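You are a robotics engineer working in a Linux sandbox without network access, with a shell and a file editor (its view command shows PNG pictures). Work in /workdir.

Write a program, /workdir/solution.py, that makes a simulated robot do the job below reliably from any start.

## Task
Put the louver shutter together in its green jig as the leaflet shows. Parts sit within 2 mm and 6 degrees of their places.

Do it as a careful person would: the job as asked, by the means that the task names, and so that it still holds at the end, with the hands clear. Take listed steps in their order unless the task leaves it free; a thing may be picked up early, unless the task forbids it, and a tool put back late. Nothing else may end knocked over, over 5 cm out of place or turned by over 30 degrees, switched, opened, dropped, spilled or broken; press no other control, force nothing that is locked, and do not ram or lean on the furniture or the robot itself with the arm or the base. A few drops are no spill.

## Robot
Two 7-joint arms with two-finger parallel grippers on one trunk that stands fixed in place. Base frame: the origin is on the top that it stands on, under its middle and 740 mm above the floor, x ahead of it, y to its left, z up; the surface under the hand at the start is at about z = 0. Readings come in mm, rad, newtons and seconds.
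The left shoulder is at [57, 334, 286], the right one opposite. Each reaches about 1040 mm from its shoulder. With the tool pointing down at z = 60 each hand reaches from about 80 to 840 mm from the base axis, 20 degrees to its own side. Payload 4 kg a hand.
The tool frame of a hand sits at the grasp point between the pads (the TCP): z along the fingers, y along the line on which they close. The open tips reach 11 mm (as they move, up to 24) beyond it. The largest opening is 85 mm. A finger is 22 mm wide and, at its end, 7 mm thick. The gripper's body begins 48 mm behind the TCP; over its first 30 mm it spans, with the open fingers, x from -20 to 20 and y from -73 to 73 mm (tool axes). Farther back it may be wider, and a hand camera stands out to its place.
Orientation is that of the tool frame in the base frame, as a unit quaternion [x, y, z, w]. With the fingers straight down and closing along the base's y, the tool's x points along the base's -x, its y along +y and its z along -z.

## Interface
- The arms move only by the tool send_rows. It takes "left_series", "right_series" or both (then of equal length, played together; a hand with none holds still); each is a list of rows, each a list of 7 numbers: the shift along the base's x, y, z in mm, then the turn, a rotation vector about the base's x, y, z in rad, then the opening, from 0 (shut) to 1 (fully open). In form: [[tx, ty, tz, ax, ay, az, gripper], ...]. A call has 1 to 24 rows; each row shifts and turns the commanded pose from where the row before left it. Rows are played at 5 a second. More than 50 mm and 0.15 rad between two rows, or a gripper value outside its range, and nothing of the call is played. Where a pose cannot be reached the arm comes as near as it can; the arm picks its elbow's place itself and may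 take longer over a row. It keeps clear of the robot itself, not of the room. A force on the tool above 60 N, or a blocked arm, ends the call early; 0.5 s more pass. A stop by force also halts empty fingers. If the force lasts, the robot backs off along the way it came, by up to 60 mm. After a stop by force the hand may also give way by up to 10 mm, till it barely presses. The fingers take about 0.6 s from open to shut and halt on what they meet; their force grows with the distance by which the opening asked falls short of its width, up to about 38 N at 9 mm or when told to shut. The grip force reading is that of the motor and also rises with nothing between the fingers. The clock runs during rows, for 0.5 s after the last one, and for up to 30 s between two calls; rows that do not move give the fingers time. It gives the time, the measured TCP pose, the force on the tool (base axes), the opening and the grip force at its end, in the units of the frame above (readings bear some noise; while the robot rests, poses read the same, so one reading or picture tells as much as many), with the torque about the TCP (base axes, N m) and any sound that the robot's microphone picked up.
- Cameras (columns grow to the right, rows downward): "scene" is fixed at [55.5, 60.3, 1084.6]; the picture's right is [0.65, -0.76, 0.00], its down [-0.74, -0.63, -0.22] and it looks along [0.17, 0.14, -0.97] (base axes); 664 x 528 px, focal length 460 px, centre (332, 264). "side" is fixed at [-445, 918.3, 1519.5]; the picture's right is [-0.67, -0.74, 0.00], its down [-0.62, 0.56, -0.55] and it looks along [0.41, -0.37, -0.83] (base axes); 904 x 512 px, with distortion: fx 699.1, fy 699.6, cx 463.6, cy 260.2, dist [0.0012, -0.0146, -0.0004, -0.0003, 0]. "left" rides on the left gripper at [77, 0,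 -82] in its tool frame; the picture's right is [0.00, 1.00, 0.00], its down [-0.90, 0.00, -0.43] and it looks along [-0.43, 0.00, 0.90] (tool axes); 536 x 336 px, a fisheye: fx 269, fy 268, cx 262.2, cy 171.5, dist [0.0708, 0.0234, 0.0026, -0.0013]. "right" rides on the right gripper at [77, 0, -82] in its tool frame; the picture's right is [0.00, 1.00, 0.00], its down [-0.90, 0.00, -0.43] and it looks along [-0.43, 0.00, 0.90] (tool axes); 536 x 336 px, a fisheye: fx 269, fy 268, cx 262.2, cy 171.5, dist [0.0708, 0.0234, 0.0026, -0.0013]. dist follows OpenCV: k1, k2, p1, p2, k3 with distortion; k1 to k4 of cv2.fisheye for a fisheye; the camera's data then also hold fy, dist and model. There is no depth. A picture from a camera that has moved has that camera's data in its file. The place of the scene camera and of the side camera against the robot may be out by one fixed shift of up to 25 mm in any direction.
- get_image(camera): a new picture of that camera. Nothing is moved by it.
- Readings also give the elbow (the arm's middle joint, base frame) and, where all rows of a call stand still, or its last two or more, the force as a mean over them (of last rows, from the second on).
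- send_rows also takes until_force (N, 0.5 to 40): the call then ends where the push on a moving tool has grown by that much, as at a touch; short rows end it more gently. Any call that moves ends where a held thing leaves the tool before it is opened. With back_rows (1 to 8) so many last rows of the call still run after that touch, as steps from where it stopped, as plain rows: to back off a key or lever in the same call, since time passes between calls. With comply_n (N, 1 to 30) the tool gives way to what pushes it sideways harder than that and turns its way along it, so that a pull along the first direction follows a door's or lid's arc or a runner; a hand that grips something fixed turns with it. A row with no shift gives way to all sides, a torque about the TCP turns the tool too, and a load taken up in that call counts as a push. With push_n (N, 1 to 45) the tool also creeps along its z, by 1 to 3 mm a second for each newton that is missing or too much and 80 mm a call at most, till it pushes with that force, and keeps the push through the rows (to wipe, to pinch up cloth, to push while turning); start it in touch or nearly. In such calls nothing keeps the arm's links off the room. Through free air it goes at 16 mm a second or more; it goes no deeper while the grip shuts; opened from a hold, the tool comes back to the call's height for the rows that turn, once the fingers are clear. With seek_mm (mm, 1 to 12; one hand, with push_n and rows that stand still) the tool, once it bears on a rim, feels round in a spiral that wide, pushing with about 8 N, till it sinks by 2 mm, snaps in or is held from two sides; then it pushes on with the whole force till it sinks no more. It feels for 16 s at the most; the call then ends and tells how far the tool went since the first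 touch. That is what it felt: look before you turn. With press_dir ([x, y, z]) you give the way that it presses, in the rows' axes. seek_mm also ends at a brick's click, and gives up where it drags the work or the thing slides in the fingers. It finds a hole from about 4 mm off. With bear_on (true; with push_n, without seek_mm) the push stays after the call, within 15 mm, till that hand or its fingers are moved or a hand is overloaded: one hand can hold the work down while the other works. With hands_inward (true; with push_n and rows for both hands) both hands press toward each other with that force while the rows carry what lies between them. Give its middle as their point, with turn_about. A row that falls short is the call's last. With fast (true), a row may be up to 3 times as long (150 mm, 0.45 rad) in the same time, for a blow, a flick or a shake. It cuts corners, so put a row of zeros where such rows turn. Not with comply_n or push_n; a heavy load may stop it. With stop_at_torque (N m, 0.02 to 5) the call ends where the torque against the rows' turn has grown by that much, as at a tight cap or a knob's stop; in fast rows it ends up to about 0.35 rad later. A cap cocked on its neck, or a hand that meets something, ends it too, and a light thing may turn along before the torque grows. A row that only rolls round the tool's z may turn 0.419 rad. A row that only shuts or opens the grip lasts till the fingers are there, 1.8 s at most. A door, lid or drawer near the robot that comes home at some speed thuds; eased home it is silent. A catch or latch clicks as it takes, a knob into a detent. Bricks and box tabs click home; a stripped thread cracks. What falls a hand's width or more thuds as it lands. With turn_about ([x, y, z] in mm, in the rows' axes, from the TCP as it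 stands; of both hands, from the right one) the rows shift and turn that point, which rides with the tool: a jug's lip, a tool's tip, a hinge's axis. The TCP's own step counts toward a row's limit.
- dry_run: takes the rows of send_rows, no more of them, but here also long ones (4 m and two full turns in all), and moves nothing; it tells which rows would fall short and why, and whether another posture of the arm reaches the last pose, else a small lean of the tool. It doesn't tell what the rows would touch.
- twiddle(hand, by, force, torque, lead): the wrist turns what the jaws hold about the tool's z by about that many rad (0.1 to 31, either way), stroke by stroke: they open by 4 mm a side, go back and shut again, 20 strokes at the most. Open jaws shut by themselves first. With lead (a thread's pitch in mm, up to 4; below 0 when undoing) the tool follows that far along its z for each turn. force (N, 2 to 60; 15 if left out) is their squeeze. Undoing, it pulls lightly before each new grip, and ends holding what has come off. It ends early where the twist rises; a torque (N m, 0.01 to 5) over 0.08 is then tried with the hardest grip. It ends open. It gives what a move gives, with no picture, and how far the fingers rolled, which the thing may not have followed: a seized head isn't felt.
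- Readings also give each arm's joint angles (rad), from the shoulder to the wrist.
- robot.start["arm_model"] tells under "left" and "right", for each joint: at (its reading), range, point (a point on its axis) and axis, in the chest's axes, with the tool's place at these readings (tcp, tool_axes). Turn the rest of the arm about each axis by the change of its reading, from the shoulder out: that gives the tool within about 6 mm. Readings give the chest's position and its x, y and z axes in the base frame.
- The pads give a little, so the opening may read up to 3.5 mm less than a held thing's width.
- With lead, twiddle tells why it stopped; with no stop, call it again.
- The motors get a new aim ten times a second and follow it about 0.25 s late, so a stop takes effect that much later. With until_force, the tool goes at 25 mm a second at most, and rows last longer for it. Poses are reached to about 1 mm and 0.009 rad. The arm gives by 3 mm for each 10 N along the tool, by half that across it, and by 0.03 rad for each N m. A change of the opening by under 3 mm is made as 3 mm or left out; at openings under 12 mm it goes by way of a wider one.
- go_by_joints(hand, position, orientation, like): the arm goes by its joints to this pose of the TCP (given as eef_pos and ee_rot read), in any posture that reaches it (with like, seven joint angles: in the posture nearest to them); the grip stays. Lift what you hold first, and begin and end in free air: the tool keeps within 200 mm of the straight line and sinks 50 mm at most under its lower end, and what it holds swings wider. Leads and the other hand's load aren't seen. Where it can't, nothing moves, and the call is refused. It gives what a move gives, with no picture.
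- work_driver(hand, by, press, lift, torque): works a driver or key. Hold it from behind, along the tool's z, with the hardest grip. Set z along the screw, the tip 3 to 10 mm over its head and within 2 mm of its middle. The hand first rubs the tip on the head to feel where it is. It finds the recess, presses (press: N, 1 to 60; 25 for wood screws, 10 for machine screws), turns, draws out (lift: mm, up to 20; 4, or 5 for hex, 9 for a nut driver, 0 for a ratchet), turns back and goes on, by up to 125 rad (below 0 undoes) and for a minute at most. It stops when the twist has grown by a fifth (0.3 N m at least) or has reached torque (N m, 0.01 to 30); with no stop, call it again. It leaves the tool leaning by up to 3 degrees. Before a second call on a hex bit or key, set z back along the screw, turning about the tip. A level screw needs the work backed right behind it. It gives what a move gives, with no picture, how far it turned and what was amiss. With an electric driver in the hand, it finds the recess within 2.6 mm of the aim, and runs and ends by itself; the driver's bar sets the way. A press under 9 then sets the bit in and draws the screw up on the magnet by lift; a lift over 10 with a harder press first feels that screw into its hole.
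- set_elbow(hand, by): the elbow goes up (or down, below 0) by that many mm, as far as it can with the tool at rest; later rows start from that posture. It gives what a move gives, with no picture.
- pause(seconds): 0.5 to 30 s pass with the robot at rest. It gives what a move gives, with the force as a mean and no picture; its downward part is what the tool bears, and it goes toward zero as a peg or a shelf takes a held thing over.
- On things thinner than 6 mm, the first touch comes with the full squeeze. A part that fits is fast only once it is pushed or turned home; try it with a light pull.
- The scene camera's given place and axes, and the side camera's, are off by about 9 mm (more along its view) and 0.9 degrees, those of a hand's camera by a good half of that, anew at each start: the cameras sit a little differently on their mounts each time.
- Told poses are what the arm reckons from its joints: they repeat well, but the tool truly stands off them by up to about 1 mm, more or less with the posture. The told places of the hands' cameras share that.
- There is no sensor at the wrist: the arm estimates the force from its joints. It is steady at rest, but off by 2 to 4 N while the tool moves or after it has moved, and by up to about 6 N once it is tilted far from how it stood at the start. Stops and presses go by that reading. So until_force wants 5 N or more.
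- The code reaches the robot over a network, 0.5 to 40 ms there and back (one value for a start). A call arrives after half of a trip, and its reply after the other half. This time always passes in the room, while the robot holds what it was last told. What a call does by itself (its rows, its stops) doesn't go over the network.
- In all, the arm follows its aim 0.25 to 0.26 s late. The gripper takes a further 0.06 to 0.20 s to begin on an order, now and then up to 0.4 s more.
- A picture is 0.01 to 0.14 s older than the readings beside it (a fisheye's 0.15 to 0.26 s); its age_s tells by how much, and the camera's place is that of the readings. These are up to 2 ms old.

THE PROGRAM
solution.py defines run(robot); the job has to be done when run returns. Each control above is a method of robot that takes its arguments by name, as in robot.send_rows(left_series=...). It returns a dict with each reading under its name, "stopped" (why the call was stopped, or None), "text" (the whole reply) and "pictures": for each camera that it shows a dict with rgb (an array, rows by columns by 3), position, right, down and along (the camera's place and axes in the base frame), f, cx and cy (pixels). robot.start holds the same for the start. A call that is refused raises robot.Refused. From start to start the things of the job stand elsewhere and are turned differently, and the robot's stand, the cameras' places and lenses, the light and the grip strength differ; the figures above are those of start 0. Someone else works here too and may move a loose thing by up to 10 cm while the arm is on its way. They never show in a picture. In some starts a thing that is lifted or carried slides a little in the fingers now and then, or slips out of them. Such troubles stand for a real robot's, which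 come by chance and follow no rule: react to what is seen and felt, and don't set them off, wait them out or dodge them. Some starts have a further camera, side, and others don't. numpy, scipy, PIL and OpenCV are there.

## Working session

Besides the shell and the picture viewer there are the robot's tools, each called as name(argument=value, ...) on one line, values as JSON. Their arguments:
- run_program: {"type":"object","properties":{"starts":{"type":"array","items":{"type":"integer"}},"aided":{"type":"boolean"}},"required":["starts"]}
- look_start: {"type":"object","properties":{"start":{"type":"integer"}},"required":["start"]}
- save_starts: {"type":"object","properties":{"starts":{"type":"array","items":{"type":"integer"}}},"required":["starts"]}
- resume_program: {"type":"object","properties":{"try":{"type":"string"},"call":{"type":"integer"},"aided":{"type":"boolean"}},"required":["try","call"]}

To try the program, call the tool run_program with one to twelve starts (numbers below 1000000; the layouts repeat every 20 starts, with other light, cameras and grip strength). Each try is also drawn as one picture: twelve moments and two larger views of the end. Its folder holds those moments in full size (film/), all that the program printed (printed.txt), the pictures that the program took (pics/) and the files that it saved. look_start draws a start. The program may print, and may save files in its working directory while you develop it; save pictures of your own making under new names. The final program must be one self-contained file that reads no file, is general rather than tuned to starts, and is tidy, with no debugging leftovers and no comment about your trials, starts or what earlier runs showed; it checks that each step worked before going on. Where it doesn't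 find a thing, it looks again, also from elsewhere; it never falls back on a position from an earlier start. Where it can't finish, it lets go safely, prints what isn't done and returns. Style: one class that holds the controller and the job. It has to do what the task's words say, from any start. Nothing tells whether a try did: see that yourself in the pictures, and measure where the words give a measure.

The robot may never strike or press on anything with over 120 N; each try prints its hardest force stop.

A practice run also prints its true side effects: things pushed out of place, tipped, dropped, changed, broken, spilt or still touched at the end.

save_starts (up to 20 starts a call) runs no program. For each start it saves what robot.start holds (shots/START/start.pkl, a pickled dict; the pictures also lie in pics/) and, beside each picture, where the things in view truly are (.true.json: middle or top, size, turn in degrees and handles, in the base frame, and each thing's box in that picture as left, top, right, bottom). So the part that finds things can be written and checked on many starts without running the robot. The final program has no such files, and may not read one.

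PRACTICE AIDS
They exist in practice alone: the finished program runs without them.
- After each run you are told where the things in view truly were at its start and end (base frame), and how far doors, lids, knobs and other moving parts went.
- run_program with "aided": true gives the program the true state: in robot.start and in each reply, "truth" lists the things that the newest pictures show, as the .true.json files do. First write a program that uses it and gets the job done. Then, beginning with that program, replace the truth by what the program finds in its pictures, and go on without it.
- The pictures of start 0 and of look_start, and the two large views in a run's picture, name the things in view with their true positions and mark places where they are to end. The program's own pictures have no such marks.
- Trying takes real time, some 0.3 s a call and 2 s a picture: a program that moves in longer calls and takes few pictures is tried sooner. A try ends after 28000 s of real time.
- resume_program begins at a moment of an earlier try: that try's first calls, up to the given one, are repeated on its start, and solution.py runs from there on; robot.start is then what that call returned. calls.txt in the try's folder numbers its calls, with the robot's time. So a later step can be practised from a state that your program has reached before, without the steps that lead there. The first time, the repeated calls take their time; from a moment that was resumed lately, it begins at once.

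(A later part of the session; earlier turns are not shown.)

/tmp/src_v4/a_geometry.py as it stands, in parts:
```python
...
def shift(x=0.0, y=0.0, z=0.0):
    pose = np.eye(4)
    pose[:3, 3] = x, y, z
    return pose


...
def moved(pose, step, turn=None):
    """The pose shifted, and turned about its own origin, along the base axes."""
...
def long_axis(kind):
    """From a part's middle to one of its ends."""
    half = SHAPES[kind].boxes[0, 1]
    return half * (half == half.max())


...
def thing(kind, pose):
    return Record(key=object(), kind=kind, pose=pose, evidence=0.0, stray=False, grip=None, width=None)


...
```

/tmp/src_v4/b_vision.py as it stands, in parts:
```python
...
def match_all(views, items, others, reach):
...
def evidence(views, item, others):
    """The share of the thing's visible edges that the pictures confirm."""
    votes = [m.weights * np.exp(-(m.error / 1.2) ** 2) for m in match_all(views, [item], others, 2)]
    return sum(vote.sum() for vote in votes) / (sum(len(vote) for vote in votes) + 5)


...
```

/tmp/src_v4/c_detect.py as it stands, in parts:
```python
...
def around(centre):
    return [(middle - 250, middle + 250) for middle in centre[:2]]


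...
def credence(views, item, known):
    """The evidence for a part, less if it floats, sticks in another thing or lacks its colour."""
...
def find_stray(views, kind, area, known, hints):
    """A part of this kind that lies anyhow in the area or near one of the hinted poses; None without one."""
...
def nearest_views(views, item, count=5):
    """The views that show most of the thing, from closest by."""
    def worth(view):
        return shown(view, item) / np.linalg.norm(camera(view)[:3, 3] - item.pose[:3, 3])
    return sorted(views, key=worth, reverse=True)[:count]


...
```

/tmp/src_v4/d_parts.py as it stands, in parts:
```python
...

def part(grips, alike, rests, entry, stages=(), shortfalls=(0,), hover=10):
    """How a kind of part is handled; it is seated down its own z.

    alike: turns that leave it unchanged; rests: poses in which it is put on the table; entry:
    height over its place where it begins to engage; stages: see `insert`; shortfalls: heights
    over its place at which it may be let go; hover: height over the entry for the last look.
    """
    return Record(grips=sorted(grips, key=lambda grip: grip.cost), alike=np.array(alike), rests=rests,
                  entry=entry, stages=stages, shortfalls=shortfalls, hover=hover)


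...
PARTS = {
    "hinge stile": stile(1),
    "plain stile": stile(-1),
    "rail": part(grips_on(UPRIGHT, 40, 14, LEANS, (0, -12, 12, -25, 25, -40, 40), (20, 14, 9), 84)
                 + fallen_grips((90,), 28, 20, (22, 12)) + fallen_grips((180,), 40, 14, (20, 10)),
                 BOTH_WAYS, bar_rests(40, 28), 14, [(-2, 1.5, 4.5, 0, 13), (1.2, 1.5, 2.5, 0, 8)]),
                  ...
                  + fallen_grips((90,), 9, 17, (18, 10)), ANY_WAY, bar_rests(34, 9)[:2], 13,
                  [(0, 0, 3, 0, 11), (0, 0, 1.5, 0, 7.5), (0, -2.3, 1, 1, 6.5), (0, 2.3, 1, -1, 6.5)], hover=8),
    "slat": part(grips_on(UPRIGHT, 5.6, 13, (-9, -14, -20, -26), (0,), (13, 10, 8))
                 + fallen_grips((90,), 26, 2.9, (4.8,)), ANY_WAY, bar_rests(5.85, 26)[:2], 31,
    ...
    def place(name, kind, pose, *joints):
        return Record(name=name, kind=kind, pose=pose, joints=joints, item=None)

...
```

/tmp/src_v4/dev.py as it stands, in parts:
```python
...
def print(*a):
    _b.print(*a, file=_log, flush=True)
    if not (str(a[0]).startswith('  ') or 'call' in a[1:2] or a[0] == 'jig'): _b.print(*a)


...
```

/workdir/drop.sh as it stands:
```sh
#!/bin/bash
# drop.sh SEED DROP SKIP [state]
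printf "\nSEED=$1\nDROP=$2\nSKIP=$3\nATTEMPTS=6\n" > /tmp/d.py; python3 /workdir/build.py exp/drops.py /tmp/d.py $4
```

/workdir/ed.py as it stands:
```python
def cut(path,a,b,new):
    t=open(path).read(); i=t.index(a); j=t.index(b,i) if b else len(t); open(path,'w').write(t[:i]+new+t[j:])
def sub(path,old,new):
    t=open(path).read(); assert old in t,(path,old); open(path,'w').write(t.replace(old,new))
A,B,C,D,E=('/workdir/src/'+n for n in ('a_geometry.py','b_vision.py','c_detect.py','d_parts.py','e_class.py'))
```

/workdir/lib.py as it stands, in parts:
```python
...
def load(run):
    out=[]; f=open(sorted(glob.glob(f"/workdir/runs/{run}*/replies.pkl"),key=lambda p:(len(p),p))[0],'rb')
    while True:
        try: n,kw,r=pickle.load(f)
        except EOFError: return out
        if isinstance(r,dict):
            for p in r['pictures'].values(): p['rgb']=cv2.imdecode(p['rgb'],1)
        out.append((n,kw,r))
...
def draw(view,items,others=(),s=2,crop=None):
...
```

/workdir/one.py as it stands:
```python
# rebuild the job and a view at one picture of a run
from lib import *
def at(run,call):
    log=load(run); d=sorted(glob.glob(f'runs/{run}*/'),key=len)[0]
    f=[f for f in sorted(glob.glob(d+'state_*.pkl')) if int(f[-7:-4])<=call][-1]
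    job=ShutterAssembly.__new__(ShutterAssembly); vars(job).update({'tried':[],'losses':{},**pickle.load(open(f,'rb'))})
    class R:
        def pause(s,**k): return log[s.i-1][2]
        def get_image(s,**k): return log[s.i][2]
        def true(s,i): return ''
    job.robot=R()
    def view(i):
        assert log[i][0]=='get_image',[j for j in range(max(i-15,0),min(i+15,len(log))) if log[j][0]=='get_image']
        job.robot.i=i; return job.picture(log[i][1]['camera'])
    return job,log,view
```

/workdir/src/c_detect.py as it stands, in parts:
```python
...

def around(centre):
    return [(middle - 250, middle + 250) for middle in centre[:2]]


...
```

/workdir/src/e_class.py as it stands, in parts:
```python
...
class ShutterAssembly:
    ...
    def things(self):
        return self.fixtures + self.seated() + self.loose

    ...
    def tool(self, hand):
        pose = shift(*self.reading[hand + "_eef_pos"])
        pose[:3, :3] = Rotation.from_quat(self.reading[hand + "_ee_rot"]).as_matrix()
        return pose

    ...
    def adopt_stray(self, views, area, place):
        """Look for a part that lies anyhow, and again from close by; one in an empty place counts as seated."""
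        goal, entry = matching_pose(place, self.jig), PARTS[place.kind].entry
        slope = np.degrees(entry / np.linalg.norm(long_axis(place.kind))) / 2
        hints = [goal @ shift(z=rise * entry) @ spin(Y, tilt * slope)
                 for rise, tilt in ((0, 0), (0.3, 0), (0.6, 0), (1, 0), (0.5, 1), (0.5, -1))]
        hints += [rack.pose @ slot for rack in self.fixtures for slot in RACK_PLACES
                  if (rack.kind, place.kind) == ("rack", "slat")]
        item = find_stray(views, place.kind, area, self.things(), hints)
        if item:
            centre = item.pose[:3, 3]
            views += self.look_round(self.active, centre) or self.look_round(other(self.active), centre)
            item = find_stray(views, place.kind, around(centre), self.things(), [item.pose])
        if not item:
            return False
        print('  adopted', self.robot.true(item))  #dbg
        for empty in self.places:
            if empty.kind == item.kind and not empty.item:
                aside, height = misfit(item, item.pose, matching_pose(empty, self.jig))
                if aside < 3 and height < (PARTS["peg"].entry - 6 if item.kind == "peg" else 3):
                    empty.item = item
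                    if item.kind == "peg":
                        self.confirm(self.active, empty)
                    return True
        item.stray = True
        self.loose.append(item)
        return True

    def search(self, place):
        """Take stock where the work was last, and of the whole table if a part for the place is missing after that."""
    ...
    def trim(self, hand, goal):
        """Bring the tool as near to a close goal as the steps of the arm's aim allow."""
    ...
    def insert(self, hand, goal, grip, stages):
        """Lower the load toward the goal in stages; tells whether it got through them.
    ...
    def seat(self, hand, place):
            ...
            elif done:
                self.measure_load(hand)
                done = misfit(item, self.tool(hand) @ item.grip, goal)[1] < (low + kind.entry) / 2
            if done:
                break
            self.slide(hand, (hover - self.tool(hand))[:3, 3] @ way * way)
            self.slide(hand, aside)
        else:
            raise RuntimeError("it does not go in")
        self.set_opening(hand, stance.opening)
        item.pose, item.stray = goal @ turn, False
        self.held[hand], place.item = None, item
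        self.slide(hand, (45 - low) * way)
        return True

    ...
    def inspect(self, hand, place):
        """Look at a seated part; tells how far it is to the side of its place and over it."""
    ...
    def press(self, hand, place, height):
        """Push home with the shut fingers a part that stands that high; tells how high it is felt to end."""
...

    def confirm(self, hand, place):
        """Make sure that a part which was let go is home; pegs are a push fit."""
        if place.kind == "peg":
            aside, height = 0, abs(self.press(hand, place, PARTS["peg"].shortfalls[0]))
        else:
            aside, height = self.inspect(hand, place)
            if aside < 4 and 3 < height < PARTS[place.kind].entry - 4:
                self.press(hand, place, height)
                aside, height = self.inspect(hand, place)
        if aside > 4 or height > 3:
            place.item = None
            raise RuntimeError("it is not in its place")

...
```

run_program(starts=[20,52,33,21,23,26], aided=true)

```text
start 20: the program ran to its end; ended at 1063 s after 639 calls; force stops 0; side effects: none; picture: runs/032_start20/film.png
truly, at the start (base frame, mm): hinge stile middle [205.0, 453.0, 14.0], turned 174.0 degrees; plain stile middle [284.0, 532.0, 14.0], turned 177.0 degrees; shutter rail middle [339.0, -200.0, 14.0], turned 176.0 degrees; cover strip middle [277.0, 590.0, 5.0], turned 0.0 degrees; shutter rail middle [520.0, -81.0, 14.0], turned -79.0 degrees; cover strip middle [319.0, 653.0, 5.0], turned 0.0 degrees; corner peg middle [336.0, -14.0, 19.0], turned 83.0 degrees; corner peg middle [262.0, 12.0, 19.0], turned 154.0 degrees; corner peg middle [366.0, -59.0, 19.0], turned 104.0 degrees; corner peg middle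 [349.0, 18.0, 19.0], turned -73.0 degrees; louver slat middle [202.0, -26.0, 22.0], turned -90.0 degrees; louver slat middle [202.0, -54.0, 22.0], turned -90.0 degrees; louver slat middle [202.0, -82.0, 22.0], turned -90.0 degrees; louver slat middle [202.0, -110.0, 22.0], turned -90.0 degrees; louver slat middle [202.0, -138.0, 22.0], turned -90.0 degrees; louver slat middle [202.0, -166.0, 22.0], turned -90.0 degrees
truly, at the end (base frame, mm): hinge stile middle [156.0, 221.0, 26.0], turned -90.0 degrees; plain stile middle [315.0, 220.0, 26.0], turned -90.0 degrees; shutter rail middle [238.0, 90.0, 26.0], turned -90.0 degrees; cover strip middle [315.0, 220.0, 45.0], turned -90.0 degrees; shutter rail middle [237.0, 351.0, 26.0], turned 90.0 degrees; cover strip middle [159.0, 221.0, 45.0], turned -89.0 degrees; corner peg middle [315.0, 350.0, 34.0], turned 124.0 degrees; corner peg middle [158.0, 351.0, 34.0], turned 34.0 degrees; corner peg middle [315.0, 90.0, 34.0], turned 123.0 degrees; corner peg middle [159.0, 90.0, 34.0], turned -33.0 degrees; louver slat middle [237.0, 307.0, 28.0], turned -90.0 degrees; louver slat middle [236.0, 278.0, 28.0], turned -90.0 degrees; louver slat middle [237.0, 249.0, 28.0], turned -90.0 degrees; louver slat middle [238.0, 220.0, 28.0], turned -90.0 degrees; louver slat middle [237.0, 191.0, 28.0], turned -90.0 degrees; louver slat middle [238.0, 162.0, 28.0], turned -90.0 degrees
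hinge stile: the hinge stile is not where it was
MISHAP at call 64 left (213.5 450.3 80.6 | 179.9 23.9 -6.3) {'hinge stile'}
slat 7: the left hand did not get through: stopped in row 1 (left hand): the held thing left the tool; the commanded pose is now the measured one
MISHAP at call 497 left (206.2 -193.4 88.7 | -180.0 8.8 0.1) {'slat'}
The shutter is together.
calls 639 real 616 cpu 114 robot t 1063.0

start 52: the program ran to its end; ended at 1003 s after 613 calls; force stops 0; side effects: none; picture: runs/032_start52/film.png
truly, at the start (base frame, mm): hinge stile middle [351.0, 442.0, 14.0], turned -177.0 degrees; plain stile middle [344.0, 512.0, 14.0], turned -178.0 degrees; shutter rail middle [431.0, -93.0, 14.0], turned -7.0 degrees; cover strip middle [379.0, 577.0, 5.0], turned 1.0 degrees; shutter rail middle [504.0, -110.0, 14.0], turned 0.0 degrees; cover strip middle [352.0, 671.0, 5.0], turned 165.0 degrees; corner peg middle [469.0, 185.0, 5.0], turned 31.0 degrees; corner peg middle [573.0, -62.0, 19.0], turned 64.0 degrees; corner peg middle [494.0, 299.0, 19.0], turned 81.0 degrees; corner peg middle [512.0, 26.0, 19.0], turned 116.0 degrees; louver slat middle [302.0, -26.0, 22.0], turned -90.0 degrees; louver slat middle [302.0, -54.0, 22.0], turned -90.0 degrees; louver slat middle [302.0, -82.0, 22.0], turned -90.0 degrees; louver slat middle [302.0, -110.0, 22.0], turned -90.0 degrees; louver slat middle [302.0, -138.0, 22.0], turned -90.0 degrees; louver slat middle [302.0, -166.0, 22.0], turned -90.0 degrees
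truly, at the end (base frame, mm): hinge stile middle [256.0, 220.0, 26.0], turned -90.0 degrees; plain stile middle [415.0, 220.0, 26.0], turned -90.0 degrees; shutter rail middle [338.0, 350.0, 26.0], turned 90.0 degrees; cover strip middle [415.0, 220.0, 45.0], turned -90.0 degrees; shutter rail middle [337.0, 90.0, 26.0], turned -90.0 degrees; cover strip middle [259.0, 220.0, 45.0], turned 90.0 degrees; corner peg middle [415.0, 89.0, 34.0], turned -11.0 degrees; corner peg middle [415.0, 350.0, 34.0], turned -146.0 degrees; corner peg middle [259.0, 350.0, 34.0], turned 123.0 degrees; corner peg middle [259.0, 90.0, 34.0], turned 78.0 degrees; louver slat middle [338.0, 306.0, 28.0], turned -90.0 degrees; louver slat middle [338.0, 277.0, 28.0], turned -90.0 degrees; louver slat middle [338.0, 248.0, 28.0], turned -90.0 degrees; louver slat middle [337.0, 219.0, 28.0], turned -90.0 degrees; louver slat middle [338.0, 190.0, 28.0], turned -90.0 degrees; louver slat middle [338.0, 161.0, 28.0], turned -90.0 degrees
peg 4: the peg had to be pushed free
MISHAP at call 268 left (469.3 203.9 87.6 | -180.0 -0.3 -0.1) {'peg'}
The shutter is together.
calls 613 real 576 cpu 96 robot t 1003.0

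start 33: the program ran to its end; ended at 998 s after 615 calls; force stops 0; side effects: none; picture: runs/032_start33/film.png
truly, at the start (base frame, mm): hinge stile middle [435.0, 271.0, 14.0], turned 180.0 degrees; plain stile middle [377.0, 325.0, 14.0], turned -180.0 degrees; shutter rail middle [428.0, -465.0, 14.0], turned 4.0 degrees; cover strip middle [358.0, 399.0, 5.0], turned 5.0 degrees; shutter rail middle [501.0, -300.0, 14.0], turned 5.0 degrees; cover strip middle [283.0, 480.0, 5.0], turned -178.0 degrees; corner peg middle [488.0, 117.0, 19.0], turned -47.0 degrees; corner peg middle [656.0, -258.0, 19.0], turned 135.0 degrees; corner peg middle [378.0, -179.0, 19.0], turned -79.0 degrees; corner peg middle [423.0, -284.0, 19.0], turned 31.0 degrees; louver slat middle [302.0, -226.0, 22.0], turned -90.0 degrees; louver slat middle [302.0, -254.0, 22.0], turned -90.0 degrees; louver slat middle [302.0, -282.0, 22.0], turned -90.0 degrees; louver slat middle [302.0, -310.0, 22.0], turned -90.0 degrees; louver slat middle [302.0, -338.0, 22.0], turned -90.0 degrees; louver slat middle [302.0, -366.0, 22.0], turned -90.0 degrees
truly, at the end (base frame, mm): hinge stile middle [256.0, 20.0, 26.0], turned -90.0 degrees; plain stile middle [415.0, 20.0, 26.0], turned -90.0 degrees; shutter rail middle [337.0, -110.0, 26.0], turned 90.0 degrees; cover strip middle [415.0, 19.0, 45.0], turned -90.0 degrees; shutter rail middle [337.0, 150.0, 26.0], turned 90.0 degrees; cover strip middle [259.0, 20.0, 45.0], turned 91.0 degrees; corner peg middle [258.0, 150.0, 34.0], turned -33.0 degrees; corner peg middle [415.0, -110.0, 34.0], turned -101.0 degrees; corner peg middle [259.0, -111.0, 34.0], turned -80.0 degrees; corner peg middle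 [415.0, 150.0, 34.0], turned -11.0 degrees; louver slat middle [338.0, 106.0, 28.0], turned -90.0 degrees; louver slat middle [337.0, 77.0, 28.0], turned -90.0 degrees; louver slat middle [337.0, 48.0, 28.0], turned -90.0 degrees; louver slat middle [338.0, 19.0, 28.0], turned -90.0 degrees; louver slat middle [338.0, -10.0, 28.0], turned -90.0 degrees; louver slat middle [338.0, -39.0, 28.0], turned -90.0 degrees
slat 1: the slat did not come up: stopped in row 3 (right hand): the held thing left the tool; the commanded pose is now the measured one
MISHAP at call 278 right (309.3 -225.8 87.5 | -179.9 19.9 0.1) {'slat'}
The shutter is together.
calls 615 real 596 cpu 104 robot t 998.3

start 21: the program ran to its end; ended at 932 s after 594 calls; force stops 0; side effects: none; picture: runs/032_start21/film.png
truly, at the start (base frame, mm): hinge stile middle [379.0, 398.0, 14.0], turned -178.0 degrees; plain stile middle [486.0, 472.0, 14.0], turned -4.0 degrees; shutter rail middle [419.0, -162.0, 14.0], turned 4.0 degrees; cover strip middle [393.0, 536.0, 5.0], turned 1.0 degrees; shutter rail middle [554.0, -214.0, 14.0], turned 139.0 degrees; cover strip middle [295.0, 620.0, 5.0], turned 168.0 degrees; corner peg middle [430.0, -40.0, 19.0], turned -44.0 degrees; corner peg middle [111.0, -21.0, 19.0], turned 143.0 degrees; corner peg middle [355.0, -31.0, 19.0], turned -152.0 degrees; corner peg middle [315.0, -16.0, 19.0], turned 136.0 degrees; louver slat middle [302.0, -76.0, 22.0], turned -90.0 degrees; louver slat middle [302.0, -104.0, 22.0], turned -90.0 degrees; louver slat middle [302.0, -132.0, 22.0], turned -90.0 degrees; louver slat middle [302.0, -160.0, 22.0], turned -90.0 degrees; louver slat middle [302.0, -188.0, 22.0], turned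 -90.0 degrees; louver slat middle [302.0, -216.0, 22.0], turned -90.0 degrees
truly, at the end (base frame, mm): hinge stile middle [256.0, 170.0, 26.0], turned -90.0 degrees; plain stile middle [415.0, 170.0, 26.0], turned -90.0 degrees; shutter rail middle [337.0, 300.0, 26.0], turned -90.0 degrees; cover strip middle [415.0, 168.0, 45.0], turned -90.0 degrees; shutter rail middle [338.0, 39.0, 26.0], turned 90.0 degrees; cover strip middle [259.0, 171.0, 45.0], turned 90.0 degrees; corner peg middle [415.0, 299.0, 34.0], turned 57.0 degrees; corner peg middle [415.0, 39.0, 34.0], turned -158.0 degrees; corner peg middle [259.0, 40.0, 34.0], turned -124.0 degrees; corner peg middle [259.0, 300.0, 34.0], turned 56.0 degrees; louver slat middle [338.0, 256.0, 28.0], turned -90.0 degrees; louver slat middle [338.0, 227.0, 28.0], turned -90.0 degrees; louver slat middle [337.0, 198.0, 28.0], turned -90.0 degrees; louver slat middle [336.0, 169.0, 28.0], turned -90.0 degrees; louver slat middle [337.0, 140.0, 28.0], turned -90.0 degrees; louver slat middle [338.0, 111.0, 28.0], turned -90.0 degrees
The shutter is together.
calls 594 real 544 cpu 91 robot t 932.2

start 23: the program ran to its end; ended at 862 s after 530 calls; force stops 0; side effects: none; picture: runs/032_start23/film.png
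truly, at the start (base frame, mm): hinge stile middle [335.0, 257.0, 14.0], turned -177.0 degrees; plain stile middle [306.0, 343.0, 14.0], turned 178.0 degrees; shutter rail middle [445.0, -295.0, 14.0], turned 1.0 degrees; cover strip middle [308.0, 415.0, 5.0], turned 1.0 degrees; shutter rail middle [515.0, -327.0, 14.0], turned -3.0 degrees; cover strip middle [330.0, 515.0, 5.0], turned 12.0 degrees; corner peg middle [515.0, 141.0, 19.0], turned -10.0 degrees; corner peg middle [654.0, -231.0, 19.0], turned -62.0 degrees; corner peg middle [507.0, -185.0, 19.0], turned 98.0 degrees; corner peg middle [395.0, -354.0, 19.0], turned 39.0 degrees; louver slat middle [302.0, -226.0, 22.0], turned -90.0 degrees; louver slat middle [302.0, -254.0, 22.0], turned -90.0 degrees; louver slat middle [302.0, -282.0, 22.0], turned -90.0 degrees; louver slat middle [302.0, -310.0, 22.0], turned -90.0 degrees; louver slat middle [302.0, -338.0, 22.0], turned -90.0 degrees; louver slat middle [302.0, -366.0, 22.0], turned -90.0 degrees
truly, at the end (base frame, mm): hinge stile middle [256.0, 20.0, 26.0], turned -90.0 degrees; plain stile middle [415.0, 20.0, 26.0], turned -90.0 degrees; shutter rail middle [337.0, 151.0, 26.0], turned -90.0 degrees; cover strip middle [415.0, 21.0, 45.0], turned -90.0 degrees; shutter rail middle [338.0, -109.0, 26.0], turned -90.0 degrees; cover strip middle [259.0, 21.0, 45.0], turned -89.0 degrees; corner peg middle [259.0, 151.0, 34.0], turned -10.0 degrees; corner peg middle [415.0, 151.0, 34.0], turned 169.0 degrees; corner peg middle [259.0, -109.0, 34.0], turned 124.0 degrees; corner peg middle [415.0, -110.0, 34.0], turned 115.0 degrees; louver slat middle [337.0, 107.0, 28.0], turned -90.0 degrees; louver slat middle [337.0, 78.0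, 28.0], turned -90.0 degrees; louver slat middle [337.0, 49.0, 28.0], turned -90.0 degrees; louver slat middle [336.0, 20.0, 28.0], turned -90.0 degrees; louver slat middle [337.0, -9.0, 28.0], turned -90.0 degrees; louver slat middle [338.0, -38.0, 28.0], turned -90.0 degrees
The shutter is together.
calls 530 real 506 cpu 85 robot t 861.6

start 26: the program ran to its end; ended at 1112 s after 663 calls; force stops 0; side effects: none; picture: runs/032_start26/film.png
truly, at the start (base frame, mm): hinge stile middle [339.0, 154.0, 14.0], turned -180.0 degrees; plain stile middle [303.0, 237.0, 14.0], turned 179.0 degrees; shutter rail middle [423.0, -413.0, 14.0], turned 1.0 degrees; cover strip middle [271.0, 446.0, 5.0], turned -169.0 degrees; shutter rail middle [501.0, -398.0, 14.0], turned 4.0 degrees; cover strip middle [558.0, 330.0, 5.0], turned -10.0 degrees; corner peg middle [512.0, -50.0, 19.0], turned -48.0 degrees; corner peg middle [484.0, 39.0, 19.0], turned 82.0 degrees; corner peg middle [392.0, -287.0, 19.0], turned 70.0 degrees; corner peg middle [530.0, 40.0, 19.0], turned -82.0 degrees; louver slat middle [302.0, -326.0, 22.0], turned -90.0 degrees; louver slat middle [302.0, -354.0, 22.0], turned -90.0 degrees; louver slat middle [302.0, -382.0, 22.0], turned -90.0 degrees; louver slat middle [302.0, -410.0, 22.0], turned -90.0 degrees; louver slat middle [302.0, -438.0, 22.0], turned -90.0 degrees; louver slat middle [302.0, -466.0, 22.0], turned -90.0 degrees
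truly, at the end (base frame, mm): hinge stile middle [256.0, -79.0, 26.0], turned -90.0 degrees; plain stile middle [416.0, -79.0, 26.0], turned -90.0 degrees; shutter rail middle [338.0, 51.0, 26.0], turned 90.0 degrees; cover strip middle [260.0, -80.0, 45.0], turned 91.0 degrees; shutter rail middle [338.0, -210.0, 26.0], turned 90.0 degrees; cover strip middle [415.0, -80.0, 45.0], turned -90.0 degrees; corner peg middle [415.0, -210.0, 34.0], turned -78.0 degrees; corner peg middle [259.0, 51.0, 34.0], turned 79.0 degrees; corner peg middle [260.0, -210.0, 34.0], turned 79.0 degrees; corner peg middle [415.0, 51.0, 34.0], turned -146.0 degrees; louver slat middle [338.0, 7.0, 28.0], turned -90.0 degrees; louver slat middle [338.0, -22.0, 28.0], turned -90.0 degrees; louver slat middle [338.0, -51.0, 28.0], turned -90.0 degrees; louver slat middle [338.0, -80.0, 28.0], turned -90.0 degrees; louver slat middle [337.0, -109.0, 28.0], turned -90.0 degrees; louver slat middle [338.0, -138.0, 28.0], turned -90.0 degrees
slat 5: the right hand did not get through: stopped in row 7 (right hand): the held thing left the tool; the commanded pose is now the measured one
MISHAP at call 384 right (324.8 -302.1 104.0 | -160.3 13.3 4.4) {'slat'}
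slat 5: the slat is not where it was
MISHAP at call 413 left (339.2 -93.4 101.6 | -168.1 12.2 -13.7) {'slat'}
cover 1: the cover did not come up: stopped in row 5 (left hand): the held thing left the tool; the commanded pose is now the measured one
MISHAP at call 564 left (611.6 319.6 71.7 | 179.8 -0.1 -10.6) {'cover'}
The shutter is together.
calls 663 real 637 cpu 122 robot t 1112.0
```

```bash
cd /workdir && cat > /tmp/errs.py <<'EOF'
import sys,re,glob,pickle; sys.path.insert(0,'/workdir')
import numpy as np
from collections import defaultdict,Counter
def truths(d):
    f=open(d+'replies.pkl','rb'); last={}
    while True:
        try: n,kw,r=pickle.load(f)
        except EOFError: break
        if isinstance(r,dict) and r.get('truth'): yield r['truth']
rows=defaultdict(list)
for pat in sys.argv[1:]:
  for d in sorted(glob.glob(f'/workdir/runs/{pat}*/')):
    L=open(d+'log.txt').read().splitlines(); name=None
    for l in L:
        m=re.match(r'(\w+ \w+) call',l)
        if m: name=m.group(1)
        m=re.match(r'  confirm ([\d.]+) \((\S+) (\S+) (\S+) \| (\S+) (\S+) (\S+)\)',l)
        if m and float(m.group(1))>.45: rows[re.sub(r' \d','',name) if 'cover' not in name else name].append([float(x) for x in m.groups()[1:]])
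np.set_printoptions(precision=2,suppress=True,linewidth=200)
for k,v in rows.items():
    v=np.array(v); print(k,len(v),'mean',v.mean(0),'sd',v.std(0),'max',np.abs(v).max(0))
    if 'cover' in k: print(v[:,:2].T)
EOF
python3 /tmp/errs.py 027 032; grep -A14 "cover 1 call" runs/032_start21/log.txt | cut -c1-170;  grep "jig\|confirm" runs/032_start21/log.txt | cut -c1-170
```

```text
hinge stile 12 mean [-0.05 -0.03  0.5   0.12 -0.07  0.02] sd [0.28 0.24 0.2  0.31 0.08 0.1 ] max [0.5 0.4 1.1 0.8 0.2 0.2]
plain stile 12 mean [ 0.02 -0.08  0.8   0.13  0.   -0.04] sd [0.3  0.26 0.11 0.13 0.06 0.09] max [0.7 0.5 1.  0.4 0.1 0.2]
rail 24 mean [-0.24  0.28  0.28 -0.   -0.03 -0.06] sd [0.49 0.47 0.2  0.08 0.13 0.18] max [0.9 1.3 0.7 0.2 0.4 0.3]
slat 82 mean [ 0.19 -0.68 -0.81 -0.97 -0.12 -0.11] sd [0.33 0.36 0.55 0.13 0.12 0.14] max [1.3 1.4 2.3 1.3 0.4 0.4]
cover 1 11 mean [ 0.63  0.28  0.84 -0.01  0.17  0.22] sd [0.82 0.44 0.33 0.05 0.04 0.19] max [2.2 0.9 1.4 0.1 0.2 0.5]
[[ 1.4  1.1  0.7  1.2 -0.4  0.3  2.2 -0.7  0.   1.   0.1]
 [ 0.4  0.9  0.6 -0.3  0.7  0.6  0.2  0.1  0.4  0.2 -0.7]]
cover 2 12 mean [ 0.08 -0.18  1.14  0.    0.26  0.23] sd [0.61 0.42 0.5  0.06 0.13 0.28] max [1.3 0.8 2.1 0.1 0.5 0.5]
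[[ 1.3  0.4  0.3 -0.4 -0.4  0.1 -0.4 -0.3 -1.1  0.5  0.6  0.4]
 [-0.6 -0.1 -0.5 -0.7 -0.6  0.3 -0.3 -0.3 -0.2  0.8 -0.2  0.2]]
cover 1 call 507 left cost 0.8 0.1 grip (59.8 -0.0 22.5 | 180.0 12.0 -0.0) 44  cpu 0.2
  look 0.93 (392.2 535.5 4.5 | -0.0 -0.0 1.3) moved [-0.1 -0.7  0. ] true-est [0.9 0.5 0.5] tilt 0
  gripped 34.1 30.9 [1.1, 0.9, -0.1] (-0.1 -0.2 -0.1 | -0.2 -0.3 0.1)
  in hand 0.81 (0.3 -0.4 -0.0 | -0.0 -0.3 0.1) 34.1 true-est [ 0.7 -0.2 -0.4] tilt 0
  insert (0.1 -0.3 21.3 | -0.1 3.2 0.1) -> (0.2 -0.9 10.1 | -0.2 3.3 0.1) [1.6, -0.1, -0.8]
  insert (0.3 0.4 10.5 | -0.1 1.6 0.1) -> (-0.2 0.2 7.6 | -0.2 1.6 0.1) [1.8, 0.0, -0.2]
  insert (0.3 -2.6 7.7 | -0.2 0.8 0.8) -> (0.3 -2.4 6.9 | -0.2 1.0 1.0) [4.1, 1.9, -0.2]
  insert (0.2 1.6 6.9 | 0.1 1.2 -1.1) -> (0.2 1.6 6.9 | -0.0 1.2 -1.1) [-0.1, 0.7, -1.0]
  insert (0.1 -0.4 7.0 | -0.1 -0.1 0.1) -> (0.3 -0.1 0.2 | -0.0 0.0 0.2) [1.7, 0.1, 2.7]
  in hand 0.85 (0.7 -0.0 0.5 | -0.0 -0.0 0.0) 34.1 true-est [-0.3 -0.2 -0.2] tilt 0
  confirm 0.89 (2.2 0.2 1.4 | -0.0 0.2 0.3) [0.9 1.9] true-est [-0.1 -0.  -0.9] tilt 0
cover 2 call 547 left cost 0.8 0.1 grip (-59.8 0.0 22.5 | -180.0 12.0 -180.0) 44  cpu 0.1
  look 0.91 (294.1 620.0 4.5 | 0.0 -0.0 168.4) moved [-0.5 -0.5  0. ] true-est [-0.9 -0.2  0.5] tilt 0
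  gripped 34.1 30.9 [2.5, 0.0, -1.6] (0.0 -0.5 -0.6 | -0.2 0.3 0.1)
  in hand 0.8 (-1.7 0.5 0.4 | 0.0 -0.4 -0.0) 34.1 true-est [ 1.  -0.1 -1. ] tilt 0
jig (336.8 170.1 12.0 | -0.0 0.0 0.0) leaflet (541.4 242.2 6.0 | -0.0 30.0 -1.4) 0.47 ['(-1.5 1.6 -0.2 | 0.1 0.6 0.6)', '(1.4 -3.1 -11.1 | 0.3 0.4 0.1)']
  confirm 0.86 (0.0 -0.0 0.6 | -0.0 -0.1 0.1) [0.2 0.9] true-est [ 0.1 -0.  -0.6] tilt 0
  confirm 0.91 (0.5 -0.4 1.0 | 0.3 -0.1 0.1) [0.5 1.2] true-est [-0.4  0.5 -1. ] tilt 0
  confirm 0.9 (0.4 0.4 0.6 | -0.1 -0.2 -0.3) [0.9 0.8] true-est [-0.2 -0.5 -0.6] tilt 0
  confirm 0.89 (-0.6 0.1 0.2 | 0.0 -0.0 -0.1) [0.7 0.2] true-est [ 0.5  0.  -0.2] tilt 0
  confirm 0.81 (0.1 -0.2 -2.2 | -1.0 -0.0 -0.1) [ 0.4 -2.1] true-est [1.1 0.1 2.2] tilt 50
  confirm 0.82 (0.1 -0.1 -1.2 | -0.9 -0.1 -0.1) [ 0.5 -0.8] true-est [ 1.2 -0.   1.2] tilt 50
  confirm 0.82 (0.1 -0.2 -0.3 | -1.0 -0.2 -0.2) [0.6 0.1] true-est [0.1 0.1 0.4] tilt 50
  confirm 0.81 (-0.1 -0.3 0.1 | -0.9 -0.2 -0.0) [1.1 0.5] true-est [ 0.3 -0.5  0.6] tilt 50
  confirm 0.82 (0.2 -0.6 -0.1 | -0.9 -0.2 -0.1) [0.9 0.1] true-est [ 1.  -0.3  0.8] tilt 50
  confirm 0.82 (0.4 -0.8 -0.2 | -0.9 -0.1 0.0) [ 0.9 -0.3] true-est [ 0.8 -0.1  1. ] tilt 50
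  confirm 0.8 (0.4 -0.8 -0.0 | -1.1 -0.1 0.0) [ 0.7 -0.2] 
  confirm 0.89 (2.2 0.2 1.4 | -0.0 0.2 0.3) [0.9 1.9] true-est [-0.1 -0.  -0.9] tilt 0
  confirm 0.83 (-0.3 -0.3 1.0 | 0.1 0.3 0.2) [1.2 1.8] true-est [ 0.6 -0.5 -0.5] tilt 0
```

```bash
cd /workdir && cat > /tmp/errs2.py <<'EOF'
import sys,re,glob,pickle; sys.path.insert(0,'/workdir')
import numpy as np
from collections import defaultdict,Counter
def truths(d):
    f=open(d+'replies.pkl','rb')
    while True:
        try: n,kw,r=pickle.load(f)
        except EOFError: break
        if isinstance(r,dict) and r.get('truth'): yield r['truth']
P={'hinge':[(-80.75,0,26)],'plain':[(78,0,26)],'rail':[(0,130,26),(0,-130,26)],'peg':[(x,y,34) for x in(-78,78) for y in(-130,130)],'slat':[(0,29*k,28) for k in range(-3,4)],'cover':[(78,0,45),(-78,0,45)]}
H=defaultdict(Counter)
for pat in sys.argv[1:]:
  for d in sorted(glob.glob(f'/workdir/runs/{pat}*/')):
    m=re.search(r'jig \((\S+) (\S+)',open(d+'log.txt').read())
    if not m: continue
    J=np.array([round((float(m.group(1))-237)/50)*50+237,round((float(m.group(2))-20)/50)*50+20,0]); last={}
    for T in truths(d):
        for t in T:
            for k,ps in P.items():
                if k in t['name']:
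                    for p in ps:
                        e=np.array(t['centre'])-J-p
                        if np.abs(e).max()<5: last[k,p]=e
    for (k,p),e in last.items():
        H[k][tuple(int(round(x)) for x in e[:2])]+=1
for k,c in H.items(): print(k,sorted(c.items(),key=lambda a:-a[1]))
EOF
python3 /tmp/errs2.py 02[1247] 032; python3 - <<'EOF'
import pickle,glob
f=open('/workdir/runs/032_start21/replies.pkl','rb'); n,kw,r=pickle.load(f); print(r['truth'][3]); print(r['truth'][0]);print(r['truth'][6])
EOF
```

```text
hinge [((0, 0), 22), ((0, 1), 4), ((1, 1), 1)]
plain [((0, 0), 21), ((1, 0), 3), ((0, 1), 2), ((1, 1), 1)]
rail [((0, 0), 19), ((1, 0), 16), ((0, 1), 4), ((-1, 0), 3), ((0, -1), 3), ((1, 1), 3), ((-1, 1), 2), ((1, -1), 2)]
peg [((0, 0), 44), ((0, -1), 12), ((0, 1), 12), ((1, 0), 11), ((-1, 1), 4), ((1, 1), 2), ((1, -1), 2), ((-1, 0), 1)]
slat [((1, 0), 35), ((0, 0), 31), ((1, -1), 24), ((0, -1), 14), ((-1, 0), 3), ((-1, -1), 2)]
cover [((0, 0), 11), ((0, 1), 5), ((0, -1), 5), ((1, -1), 2), ((0, 2), 2), ((1, 1), 2), ((-1, 1), 1), ((1, -2), 1), ((-1, -1), 1), ((0, -2), 1), ((1, 0), 1)]
{'name': 'cover strip', 'centre': [393.0, 536.0, 5.0], 'size': [300.0, 34.0, 9.0], 'yaw': 1.0, 'tilt': 0, 'foot_top_z': [0.0, 9.0]}
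{'name': 'hinge stile', 'centre': [379.0, 398.0, 14.0], 'size': [300.0, 40.0, 28.0], 'yaw': -178.0, 'tilt': 0, 'foot_top_z': [0.0, 28.0]}
{'name': 'corner peg', 'centre': [430.0, -40.0, 19.0], 'size': [10.0, 10.0, 38.0], 'yaw': -44.0, 'tilt': 0, 'foot_top_z': [0.0, 38.0]}
```

```bash
cd /workdir && grep -A32 "cover 2 call" runs/027_start18/log.txt | cut -c1-180 | grep -v insert; echo; grep -B1 -A14 "slat 5: the right" runs/032_start26/log.txt | cut -c1-220; grep -B3 -A8 "hinge stile: the" runs/032_start20/log.txt | cut -c1-200
```

```text
cover 2 call 592 left cost 1.1 0.1 grip (-59.8 0.0 22.5 | -180.0 12.0 -180.0) 44  cpu 0.1
  elbow 12 [-41.  17.  41.  88. -11.  80.  22.] [ 0.1 -0.8 -1.   0.  -0.  -0. ]
  look 0.92 (375.2 394.8 4.5 | 0.0 -0.0 178.0) moved [-0.2 -0.7  0. ] true-est [0.1 0.8 0.5] tilt 0
  gripped 34.0 33.2 [-0.6, 1.5, -0.6] (-0.2 -0.0 0.2 | 0.1 0.3 -0.2)
  in hand 0.75 (0.0 -0.3 1.8 | -0.0 -0.6 0.1) 34.0 true-est [ 0.6  0.6 -1. ] tilt 0
  in hand 0.79 (0.5 0.2 -0.1 | 0.0 -0.4 0.2) 34.0 true-est [ 0.3  0.9 -0.7] tilt 0
  confirm 0.84 (-0.4 -0.7 2.0 | 0.0 0.5 0.5) [1.7 3.4] true-est [ 0.9  0.1 -1.5] tilt 0
  press 0.1 [-3.9, 7.5, 22.1] true-est [ 0.9  0.1 -2.5] tilt 0
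  confirm 0.74 (-0.4 -0.6 2.1 | 0.1 0.3 0.2) [0.9 3. ] true-est [ 0.9  0.2 -1.6] tilt 0
cover 2: it is not in its place
MISHAP at call 649 left (259.2 -78.8 100.0 | -179.9 -0.2 -89.8) {'cover'}
  elbow 15 [ 50.  27. -20.  94.  11.  61. 100.] [-0.2   0.1  -0.5   0.   -0.01 -0.  ]
  elbow 11 [ 82.  27.  27.  95. -13.  61. -98.] [ 0.5   0.   -0.2  -0.   -0.01 -0.  ]
  stray cover [153] [(0.57, '(258.5 -79.0 45.3 | -0.1 -0.0 -89.5)'), (0.49, '(258.1 -76.8 50.8 | -18.5 0.2 -89.4)')]
  stray cover [391, 168, 23, 19, 18, 10, 10] [(0.58, '(258.5 -79.0 45.3 | -0.4 -0.0 -89.5)'), (0.31, '(246.6 -78.4 46.3 | -4.8 -0.6 -94.4)')]
  adopted true-est [-1.   0.6 -0.3] tilt 0
The hands are not parked: the left hand has no free way to [200. 720. 320.].
The shutter is together.
calls 674 real 561 cpu 78 robot t 1003.8

   [384] stopped in row 7 (right hand): the held thing left the tool; the commanded pose is now the
slat 5: the right hand did not get through: stopped in row 7 (right hand): the held thing left the tool; the commanded pose is now the measured one
MISHAP at call 384 right (324.8 -302.1 104.0 | -160.3 13.3 4.4) {'slat'}
  stray slat [2645, 370, 44] [(0.75, '(332.0 -330.7 19.2 | 93.8 14.1 4.8)'), (0.53, '(302.7 -467.8 21.6 | -3.1 0.0 0.2)')]
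  stray slat [2394, 786, 185, 150, 106, 28, 24] [(0.74, '(337.7 -81.5 43.9 | 11.8 -13.4 -19.0)'), (0.73, '(332.1 -330.0 19.3 | 92.1 14.6 4.9)')]
  adopted true-est [ -3.9  -1.6 -15.4] tilt 50
slat 5 call 406 left cost 2.0 0.0 grip (10.7 0.0 26.7 | 180.0 26.0 -0.0) 15.6  cpu 0.2
  elbow 10 [-40.  17.  41.  88. -11.  80.  23.] [-0.7  -0.5  -0.6   0.01 -0.    0.  ]
  look 0.23 (334.0 -78.4 43.8 | 11.8 -12.6 -20.0) moved [-3.8  3.1 -0.1] true-est [  0.8  -3.4 -16. ] tilt 50
slat 5: the slat is not where it was
MISHAP at call 413 left (339.2 -93.4 101.6 | -168.1 12.2 -13.7) {'slat'}
  elbow 22 [ 47.  32. -15.  85.   8.  64. 103.] [ 0.97  1.15  0.3  -0.    0.   -0.  ]
  elbow 19 [ 73.  32.  27.  86. -15.  66. -97.] [-0.53 -0.75  0.4   0.   -0.   -0.  ]
  stray slat [37, 36, 30] [(0.7, '(331.2 -331.1 19.4 | 93.8 14.4 5.2)'), (0.51, '(332.3 -317.8 33.5 | 99.0 24.9 -8.8)')]
  elbow 12 [ 62.  51. -16.  50.  14.  65. 103.] [-1.14  0.71  0.6  -0.   -0.    0.01]
  stray slat [1913, 417, 63, 35] [(0.72, '(331.7 -329.9 20.3 | 95.6 15.5 4.5)'), (0.39, '(499.1 -168.8 29.2 | 69.6 3.8 87.7)')]
  found cover (276.5 591.3 4.6 | -0.0 -0.0 0.1) 0.75 True
hinge stile call 61 left cost 13.7 0.3 grip (-9.4 0.0 17.7 | -180.0 24.0 -180.0) 44  cpu 0.4
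  look 0.1 (203.5 449.0 14.1 | -0.0 -0.0 174.9) moved [-1.2 -2.3 -0. ] 
hinge stile: the hinge stile is not where it was
MISHAP at call 64 left (213.5 450.3 80.6 | 179.9 23.9 -6.3) {'hinge stile'}
  found hinge stile (130.6 448.6 14.0 | 0.0 -0.0 174.2) 0.79 True
hinge stile call 75 left cost 18.4 1.1 grip (-13.7 -0.0 24.3 | 180.0 36.0 180.0) 44  cpu 0.4
  look 0.81 (130.1 448.1 14.1 | 0.0 -0.0 174.2) moved [-0.5 -0.4  0. ] true-est [-0.6 -0.2 -0.1] tilt 0
  gripped 33.9 42.4 [-1.1, 1.9, -1.1] (0.7 -0.3 0.6 | -0.3 0.1 0.1)
  in hand 0.83 (-0.6 -0.4 1.8 | -0.0 -0.2 0.0) 33.9 true-est [ 0.5  0.1 -1.2] tilt 0
  aside (262.0 220.6 30.0 | -0.0 0.0 -149.9) 1.3 9
   [89] stopped in row 11 (left hand): the force on the tool changed by as much as was asked; the 
```

```bash
cd /workdir && cat sf.py; cat > /tmp/ph.py <<'EOF'
import sys; sys.path.insert(0,'/workdir')
from one import *
job,log,view=at('032_start26',400)
idx=[i for i in range(385,406) if log[i][0]=='get_image']; print(idx)
V=[view(i) for i in idx]
p=shift(337.7,-81.5,43.9); p[:3,:3]=Rotation.from_euler('xyz',(11.8,-13.4,-19.0),degrees=True).as_matrix()
it=thing('slat',p); near=nearest_views(V,it,6)
print([round(evidence([v],it,job.things()),2) for v in near],[sum(len(m.points) for m in match_all([v],[it],job.things(),2)) for v in near],credence(near,it,job.things()),evidence(near,it,job.things()))
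ims=[draw(v,[it],job.things(),1) for v in near]
cv2.imwrite('/tmp/a.png',np.vstack([np.hstack(ims[:3]),np.hstack(ims[3:6])]))
EOF
python3 /tmp/ph.py
```

```text
# stray finder on the pictures after a mishap:  sf.py RUN STATE kind [nviews]
from one import *
run,st,kind=sys.argv[1],int(sys.argv[2]),sys.argv[3]; n=int(sys.argv[4]) if len(sys.argv)>4 else 3
job,log,view=at(run,st)
idx=[i for i in range(st,len(log)) if log[i][0]=='get_image'][:n]
views=[view(i) for i in idx]
c=np.array(log[st][2].get(job.active+'_eef_pos') or log[st-1][2][job.active+'_eef_pos'])
area=[(m-250,m+250) for m in c[:2]] if n<7 else TABLE_AREA
known=job.things()
T=[t for i in idx for t in log[i][2].get('truth') or [] if kind.split()[-1] in t['name']]
T={tuple(t['centre']):t for t in T if min([np.linalg.norm(k.pose[:3,3]-t['centre']) for k in known])>6}
print('truth',[(t['centre'],t['yaw'],t['tilt']) for t in T.values()])
t0=time.time(); it=find_stray(views,kind,area,known,[]); print('%.1fs'%(time.time()-t0))
ims=[]
for v in (nearest_views(views,it,3) if it else views[:3]):
    im=draw(v,[it] if it else [],known,s=1); m=(colour_mask(v,COLOURS[kind])*255).astype(np.uint8)
    ims.append(np.vstack([im,np.dstack([m]*3)]))
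cv2.imwrite('/tmp/a.png',np.hstack(ims))
[390, 393, 396, 400, 403]
[np.float64(0.72), np.float64(0.8), np.float64(0.58), np.float64(0.68), 0.0] [56, 41, 17, 18, 0] 0.7423503557634121 0.7938353115374637Traceback (most recent call last):
  File "/tmp/ph.py", line 10, in <module>
    cv2.imwrite('/tmp/a.png',np.vstack([np.hstack(ims[:3]),np.hstack(ims[3:6])]))
                             ~~~~~~~~~^^^^^^^^^^^^^^^^^^^^^^^^^^^^^^^^^^^^^^^^^^
    return _nx.concatenate(arrs, 0, dtype=dtype, casting=casting)
           ~~~~~~~~~~~~~~~^^^^^^^^^^^^^^^^^^^^^^^^^^^^^^^^^^^^^^^
ValueError: all the input array dimensions except for the concatenation axis must match exactly, but along dimension 1, the array at index 0 has size 1608 and the array at index 1 has size 1072
```

View /tmp/a.png

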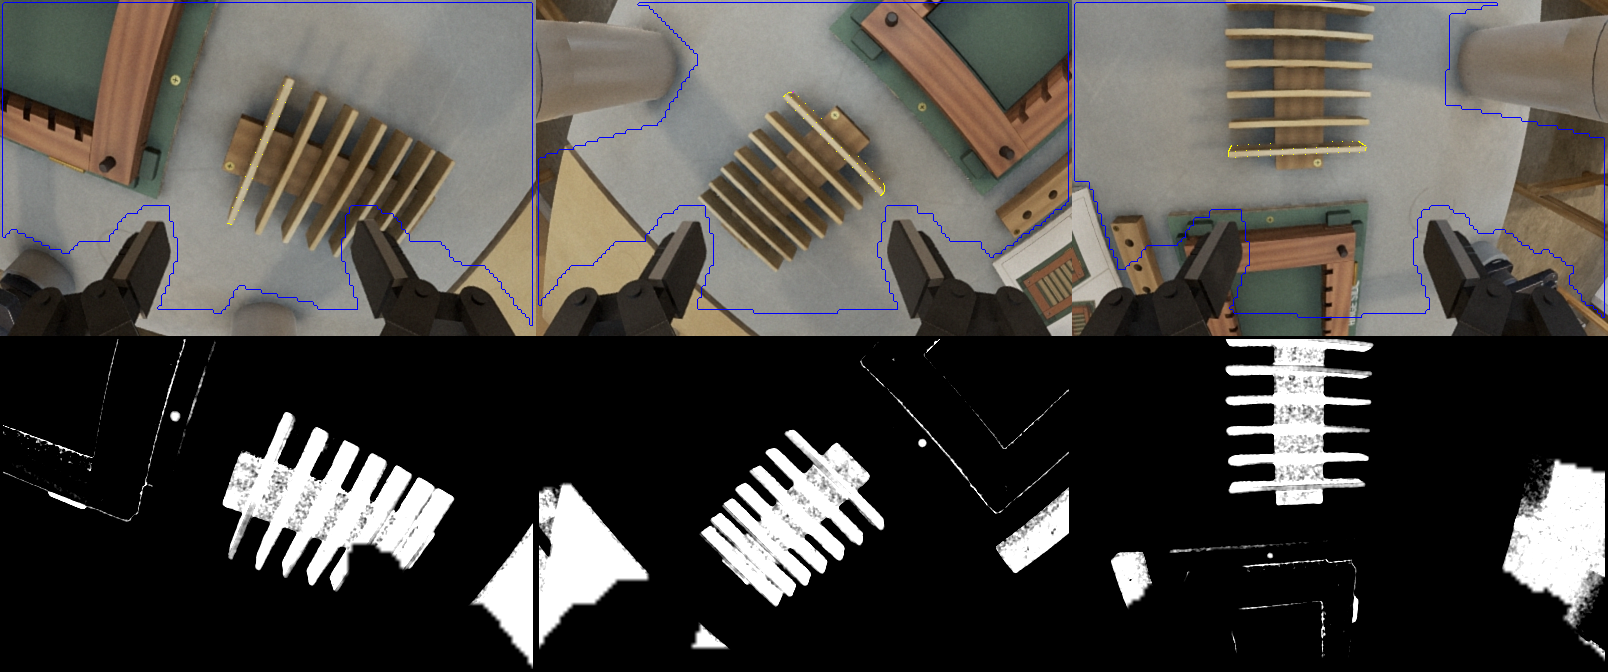

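```bash
cd /workdir && cat > /tmp/e4.py <<'EOF'
import sys; sys.path.insert(0,'/workdir')
from ed import *
sub(C,'''def around(centre):
    return [(middle - 250, middle + 250) for middle in centre[:2]]''','''def around(centre, reach=250):
    return [(middle - reach, middle + reach) for middle in centre[:2]]''')
sub(E,'find_stray(views, place.kind, around(centre), self.things(), [item.pose])','find_stray(views, place.kind, around(centre, long_axis(item.kind).max() + 50), self.things(), [item.pose])')
sub(E,'''            raise RuntimeError("it does not go in")
''','''            raise RuntimeError("it does not go in")
        if not low:
            error = (goal + self.jig.pose @ place.pose) / 2 - self.tool(hand) @ item.grip
            self.trim(hand, moved(self.tool(hand), error[:3, 3] * [1, 1, 0]))
            print('  centred', error[:2, 3].round(1), ((goal + self.jig.pose @ place.pose) / 2 - self.tool(hand) @ item.grip)[:2, 3].round(1), (goal - self.jig.pose @ place.pose)[:2, 3].round(1), self.reading[hand + '_ft_force'])  #dbg
''')
sub(E,'''                self.press(hand, place, height)
                aside, height = self.inspect(hand, place)
        if aside > 4 or height > 3:
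''','''                height = 2 * self.press(hand, place, height)
                aside, seen = self.inspect(hand, place)
                height = min(height, seen)
        if aside > 4 or height > 3 or self.off_centre(place.item, place):
''')
sub(E,'''    def confirm(self, hand, place):''','''    def off_centre(self, item, place):
        return np.hypot(*(item.pose - self.jig.pose @ place.pose)[:2, 3]) > PARTS[place.kind].leeway

    def confirm(self, hand, place):''')
sub(E,'''                if aside < 3 and height < (PARTS["peg"].entry - 6 if item.kind == "peg" else 3):''','''                if aside < 3 and height < (PARTS["peg"].entry - 6 if item.kind == "peg" else 3) and not self.off_centre(item, empty):''')
sub(D,'shortfalls=(0,), hover=10):','shortfalls=(0,), hover=10, leeway=3.5):')
sub(D,'''hover: height over the entry for the last look.
''','''hover: height over the entry for the last look;
    leeway: how far to the side of its place its middle may be seen to end.
''')
sub(D,'shortfalls=shortfalls, hover=hover)','shortfalls=shortfalls, hover=hover, leeway=leeway)')
sub(D,'(0, 2.3, 1, -1, 6.5)], hover=8),','(0, 2.3, 1, -1, 6.5)],\n                  hover=8, leeway=1.6),')
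EOF
python3 /tmp/e4.py; grep -h "  press" runs/02[47]*/log.txt runs/032*/log.txt | awk '{print $2}' | sort -n | uniq -c | tr '\n' ' '; ls runs/032_start21/state* runs/032_start26/state* | tail -25 | tr '\n' ' '; cat exp/next.py
```

```text
      1 -1.2       2 -1.0       2 -0.9       4 -0.8      10 -0.7       8 -0.6      10 -0.5       8 -0.4       5 -0.3       5 -0.2       1 -0.1       1 -0.0       3 0.1 runs/032_start21/state_409.pkl runs/032_start21/state_442.pkl runs/032_start21/state_475.pkl runs/032_start21/state_507.pkl runs/032_start21/state_547.pkl runs/032_start26/state_062.pkl runs/032_start26/state_093.pkl runs/032_start26/state_116.pkl runs/032_start26/state_146.pkl runs/032_start26/state_175.pkl runs/032_start26/state_199.pkl runs/032_start26/state_217.pkl runs/032_start26/state_234.pkl runs/032_start26/state_255.pkl runs/032_start26/state_284.pkl runs/032_start26/state_314.pkl runs/032_start26/state_343.pkl runs/032_start26/state_373.pkl runs/032_start26/state_384.pkl runs/032_start26/state_413.pkl runs/032_start26/state_491.pkl runs/032_start26/state_522.pkl runs/032_start26/state_554.pkl runs/032_start26/state_564.pkl runs/032_start26/state_621.pkl 

def experiment(job):
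    for place in [p for p in job.places if not p.item][:globals().get('N', 1)]:
        job.robot.checkpoint(job); job.fill(place)
```

```bash
cd /workdir && sed -i 's/height = 2 \* self.press(hand, place, height)/height = 2 * abs(self.press(hand, place, height))/' src/e_class.py && sed -i 's/ATTEMPTS=6/ATTEMPTS=8/' drop.sh && ./drop.sh 2 "{'*':0.6}" "[]" && sed -i "s/    if not (str(a\[0\]).startswith('  ') or 'call' in a\[1:2\] or a\[0\] == 'jig'): _b.print(\*a)/    if not (str(a[0]).startswith(('  ', 'MISHAP')) or 'call' in a[1:2] or a[0] == 'jig' or 'injected' in str(a[0])): _b.print(*[str(x)[:1500 if 'Trace' in str(x) else 100] for x in a])/" src/dev.py && ./drop.sh 2 "{'*':0.6}" "[]"
```

```text
(no output)
```

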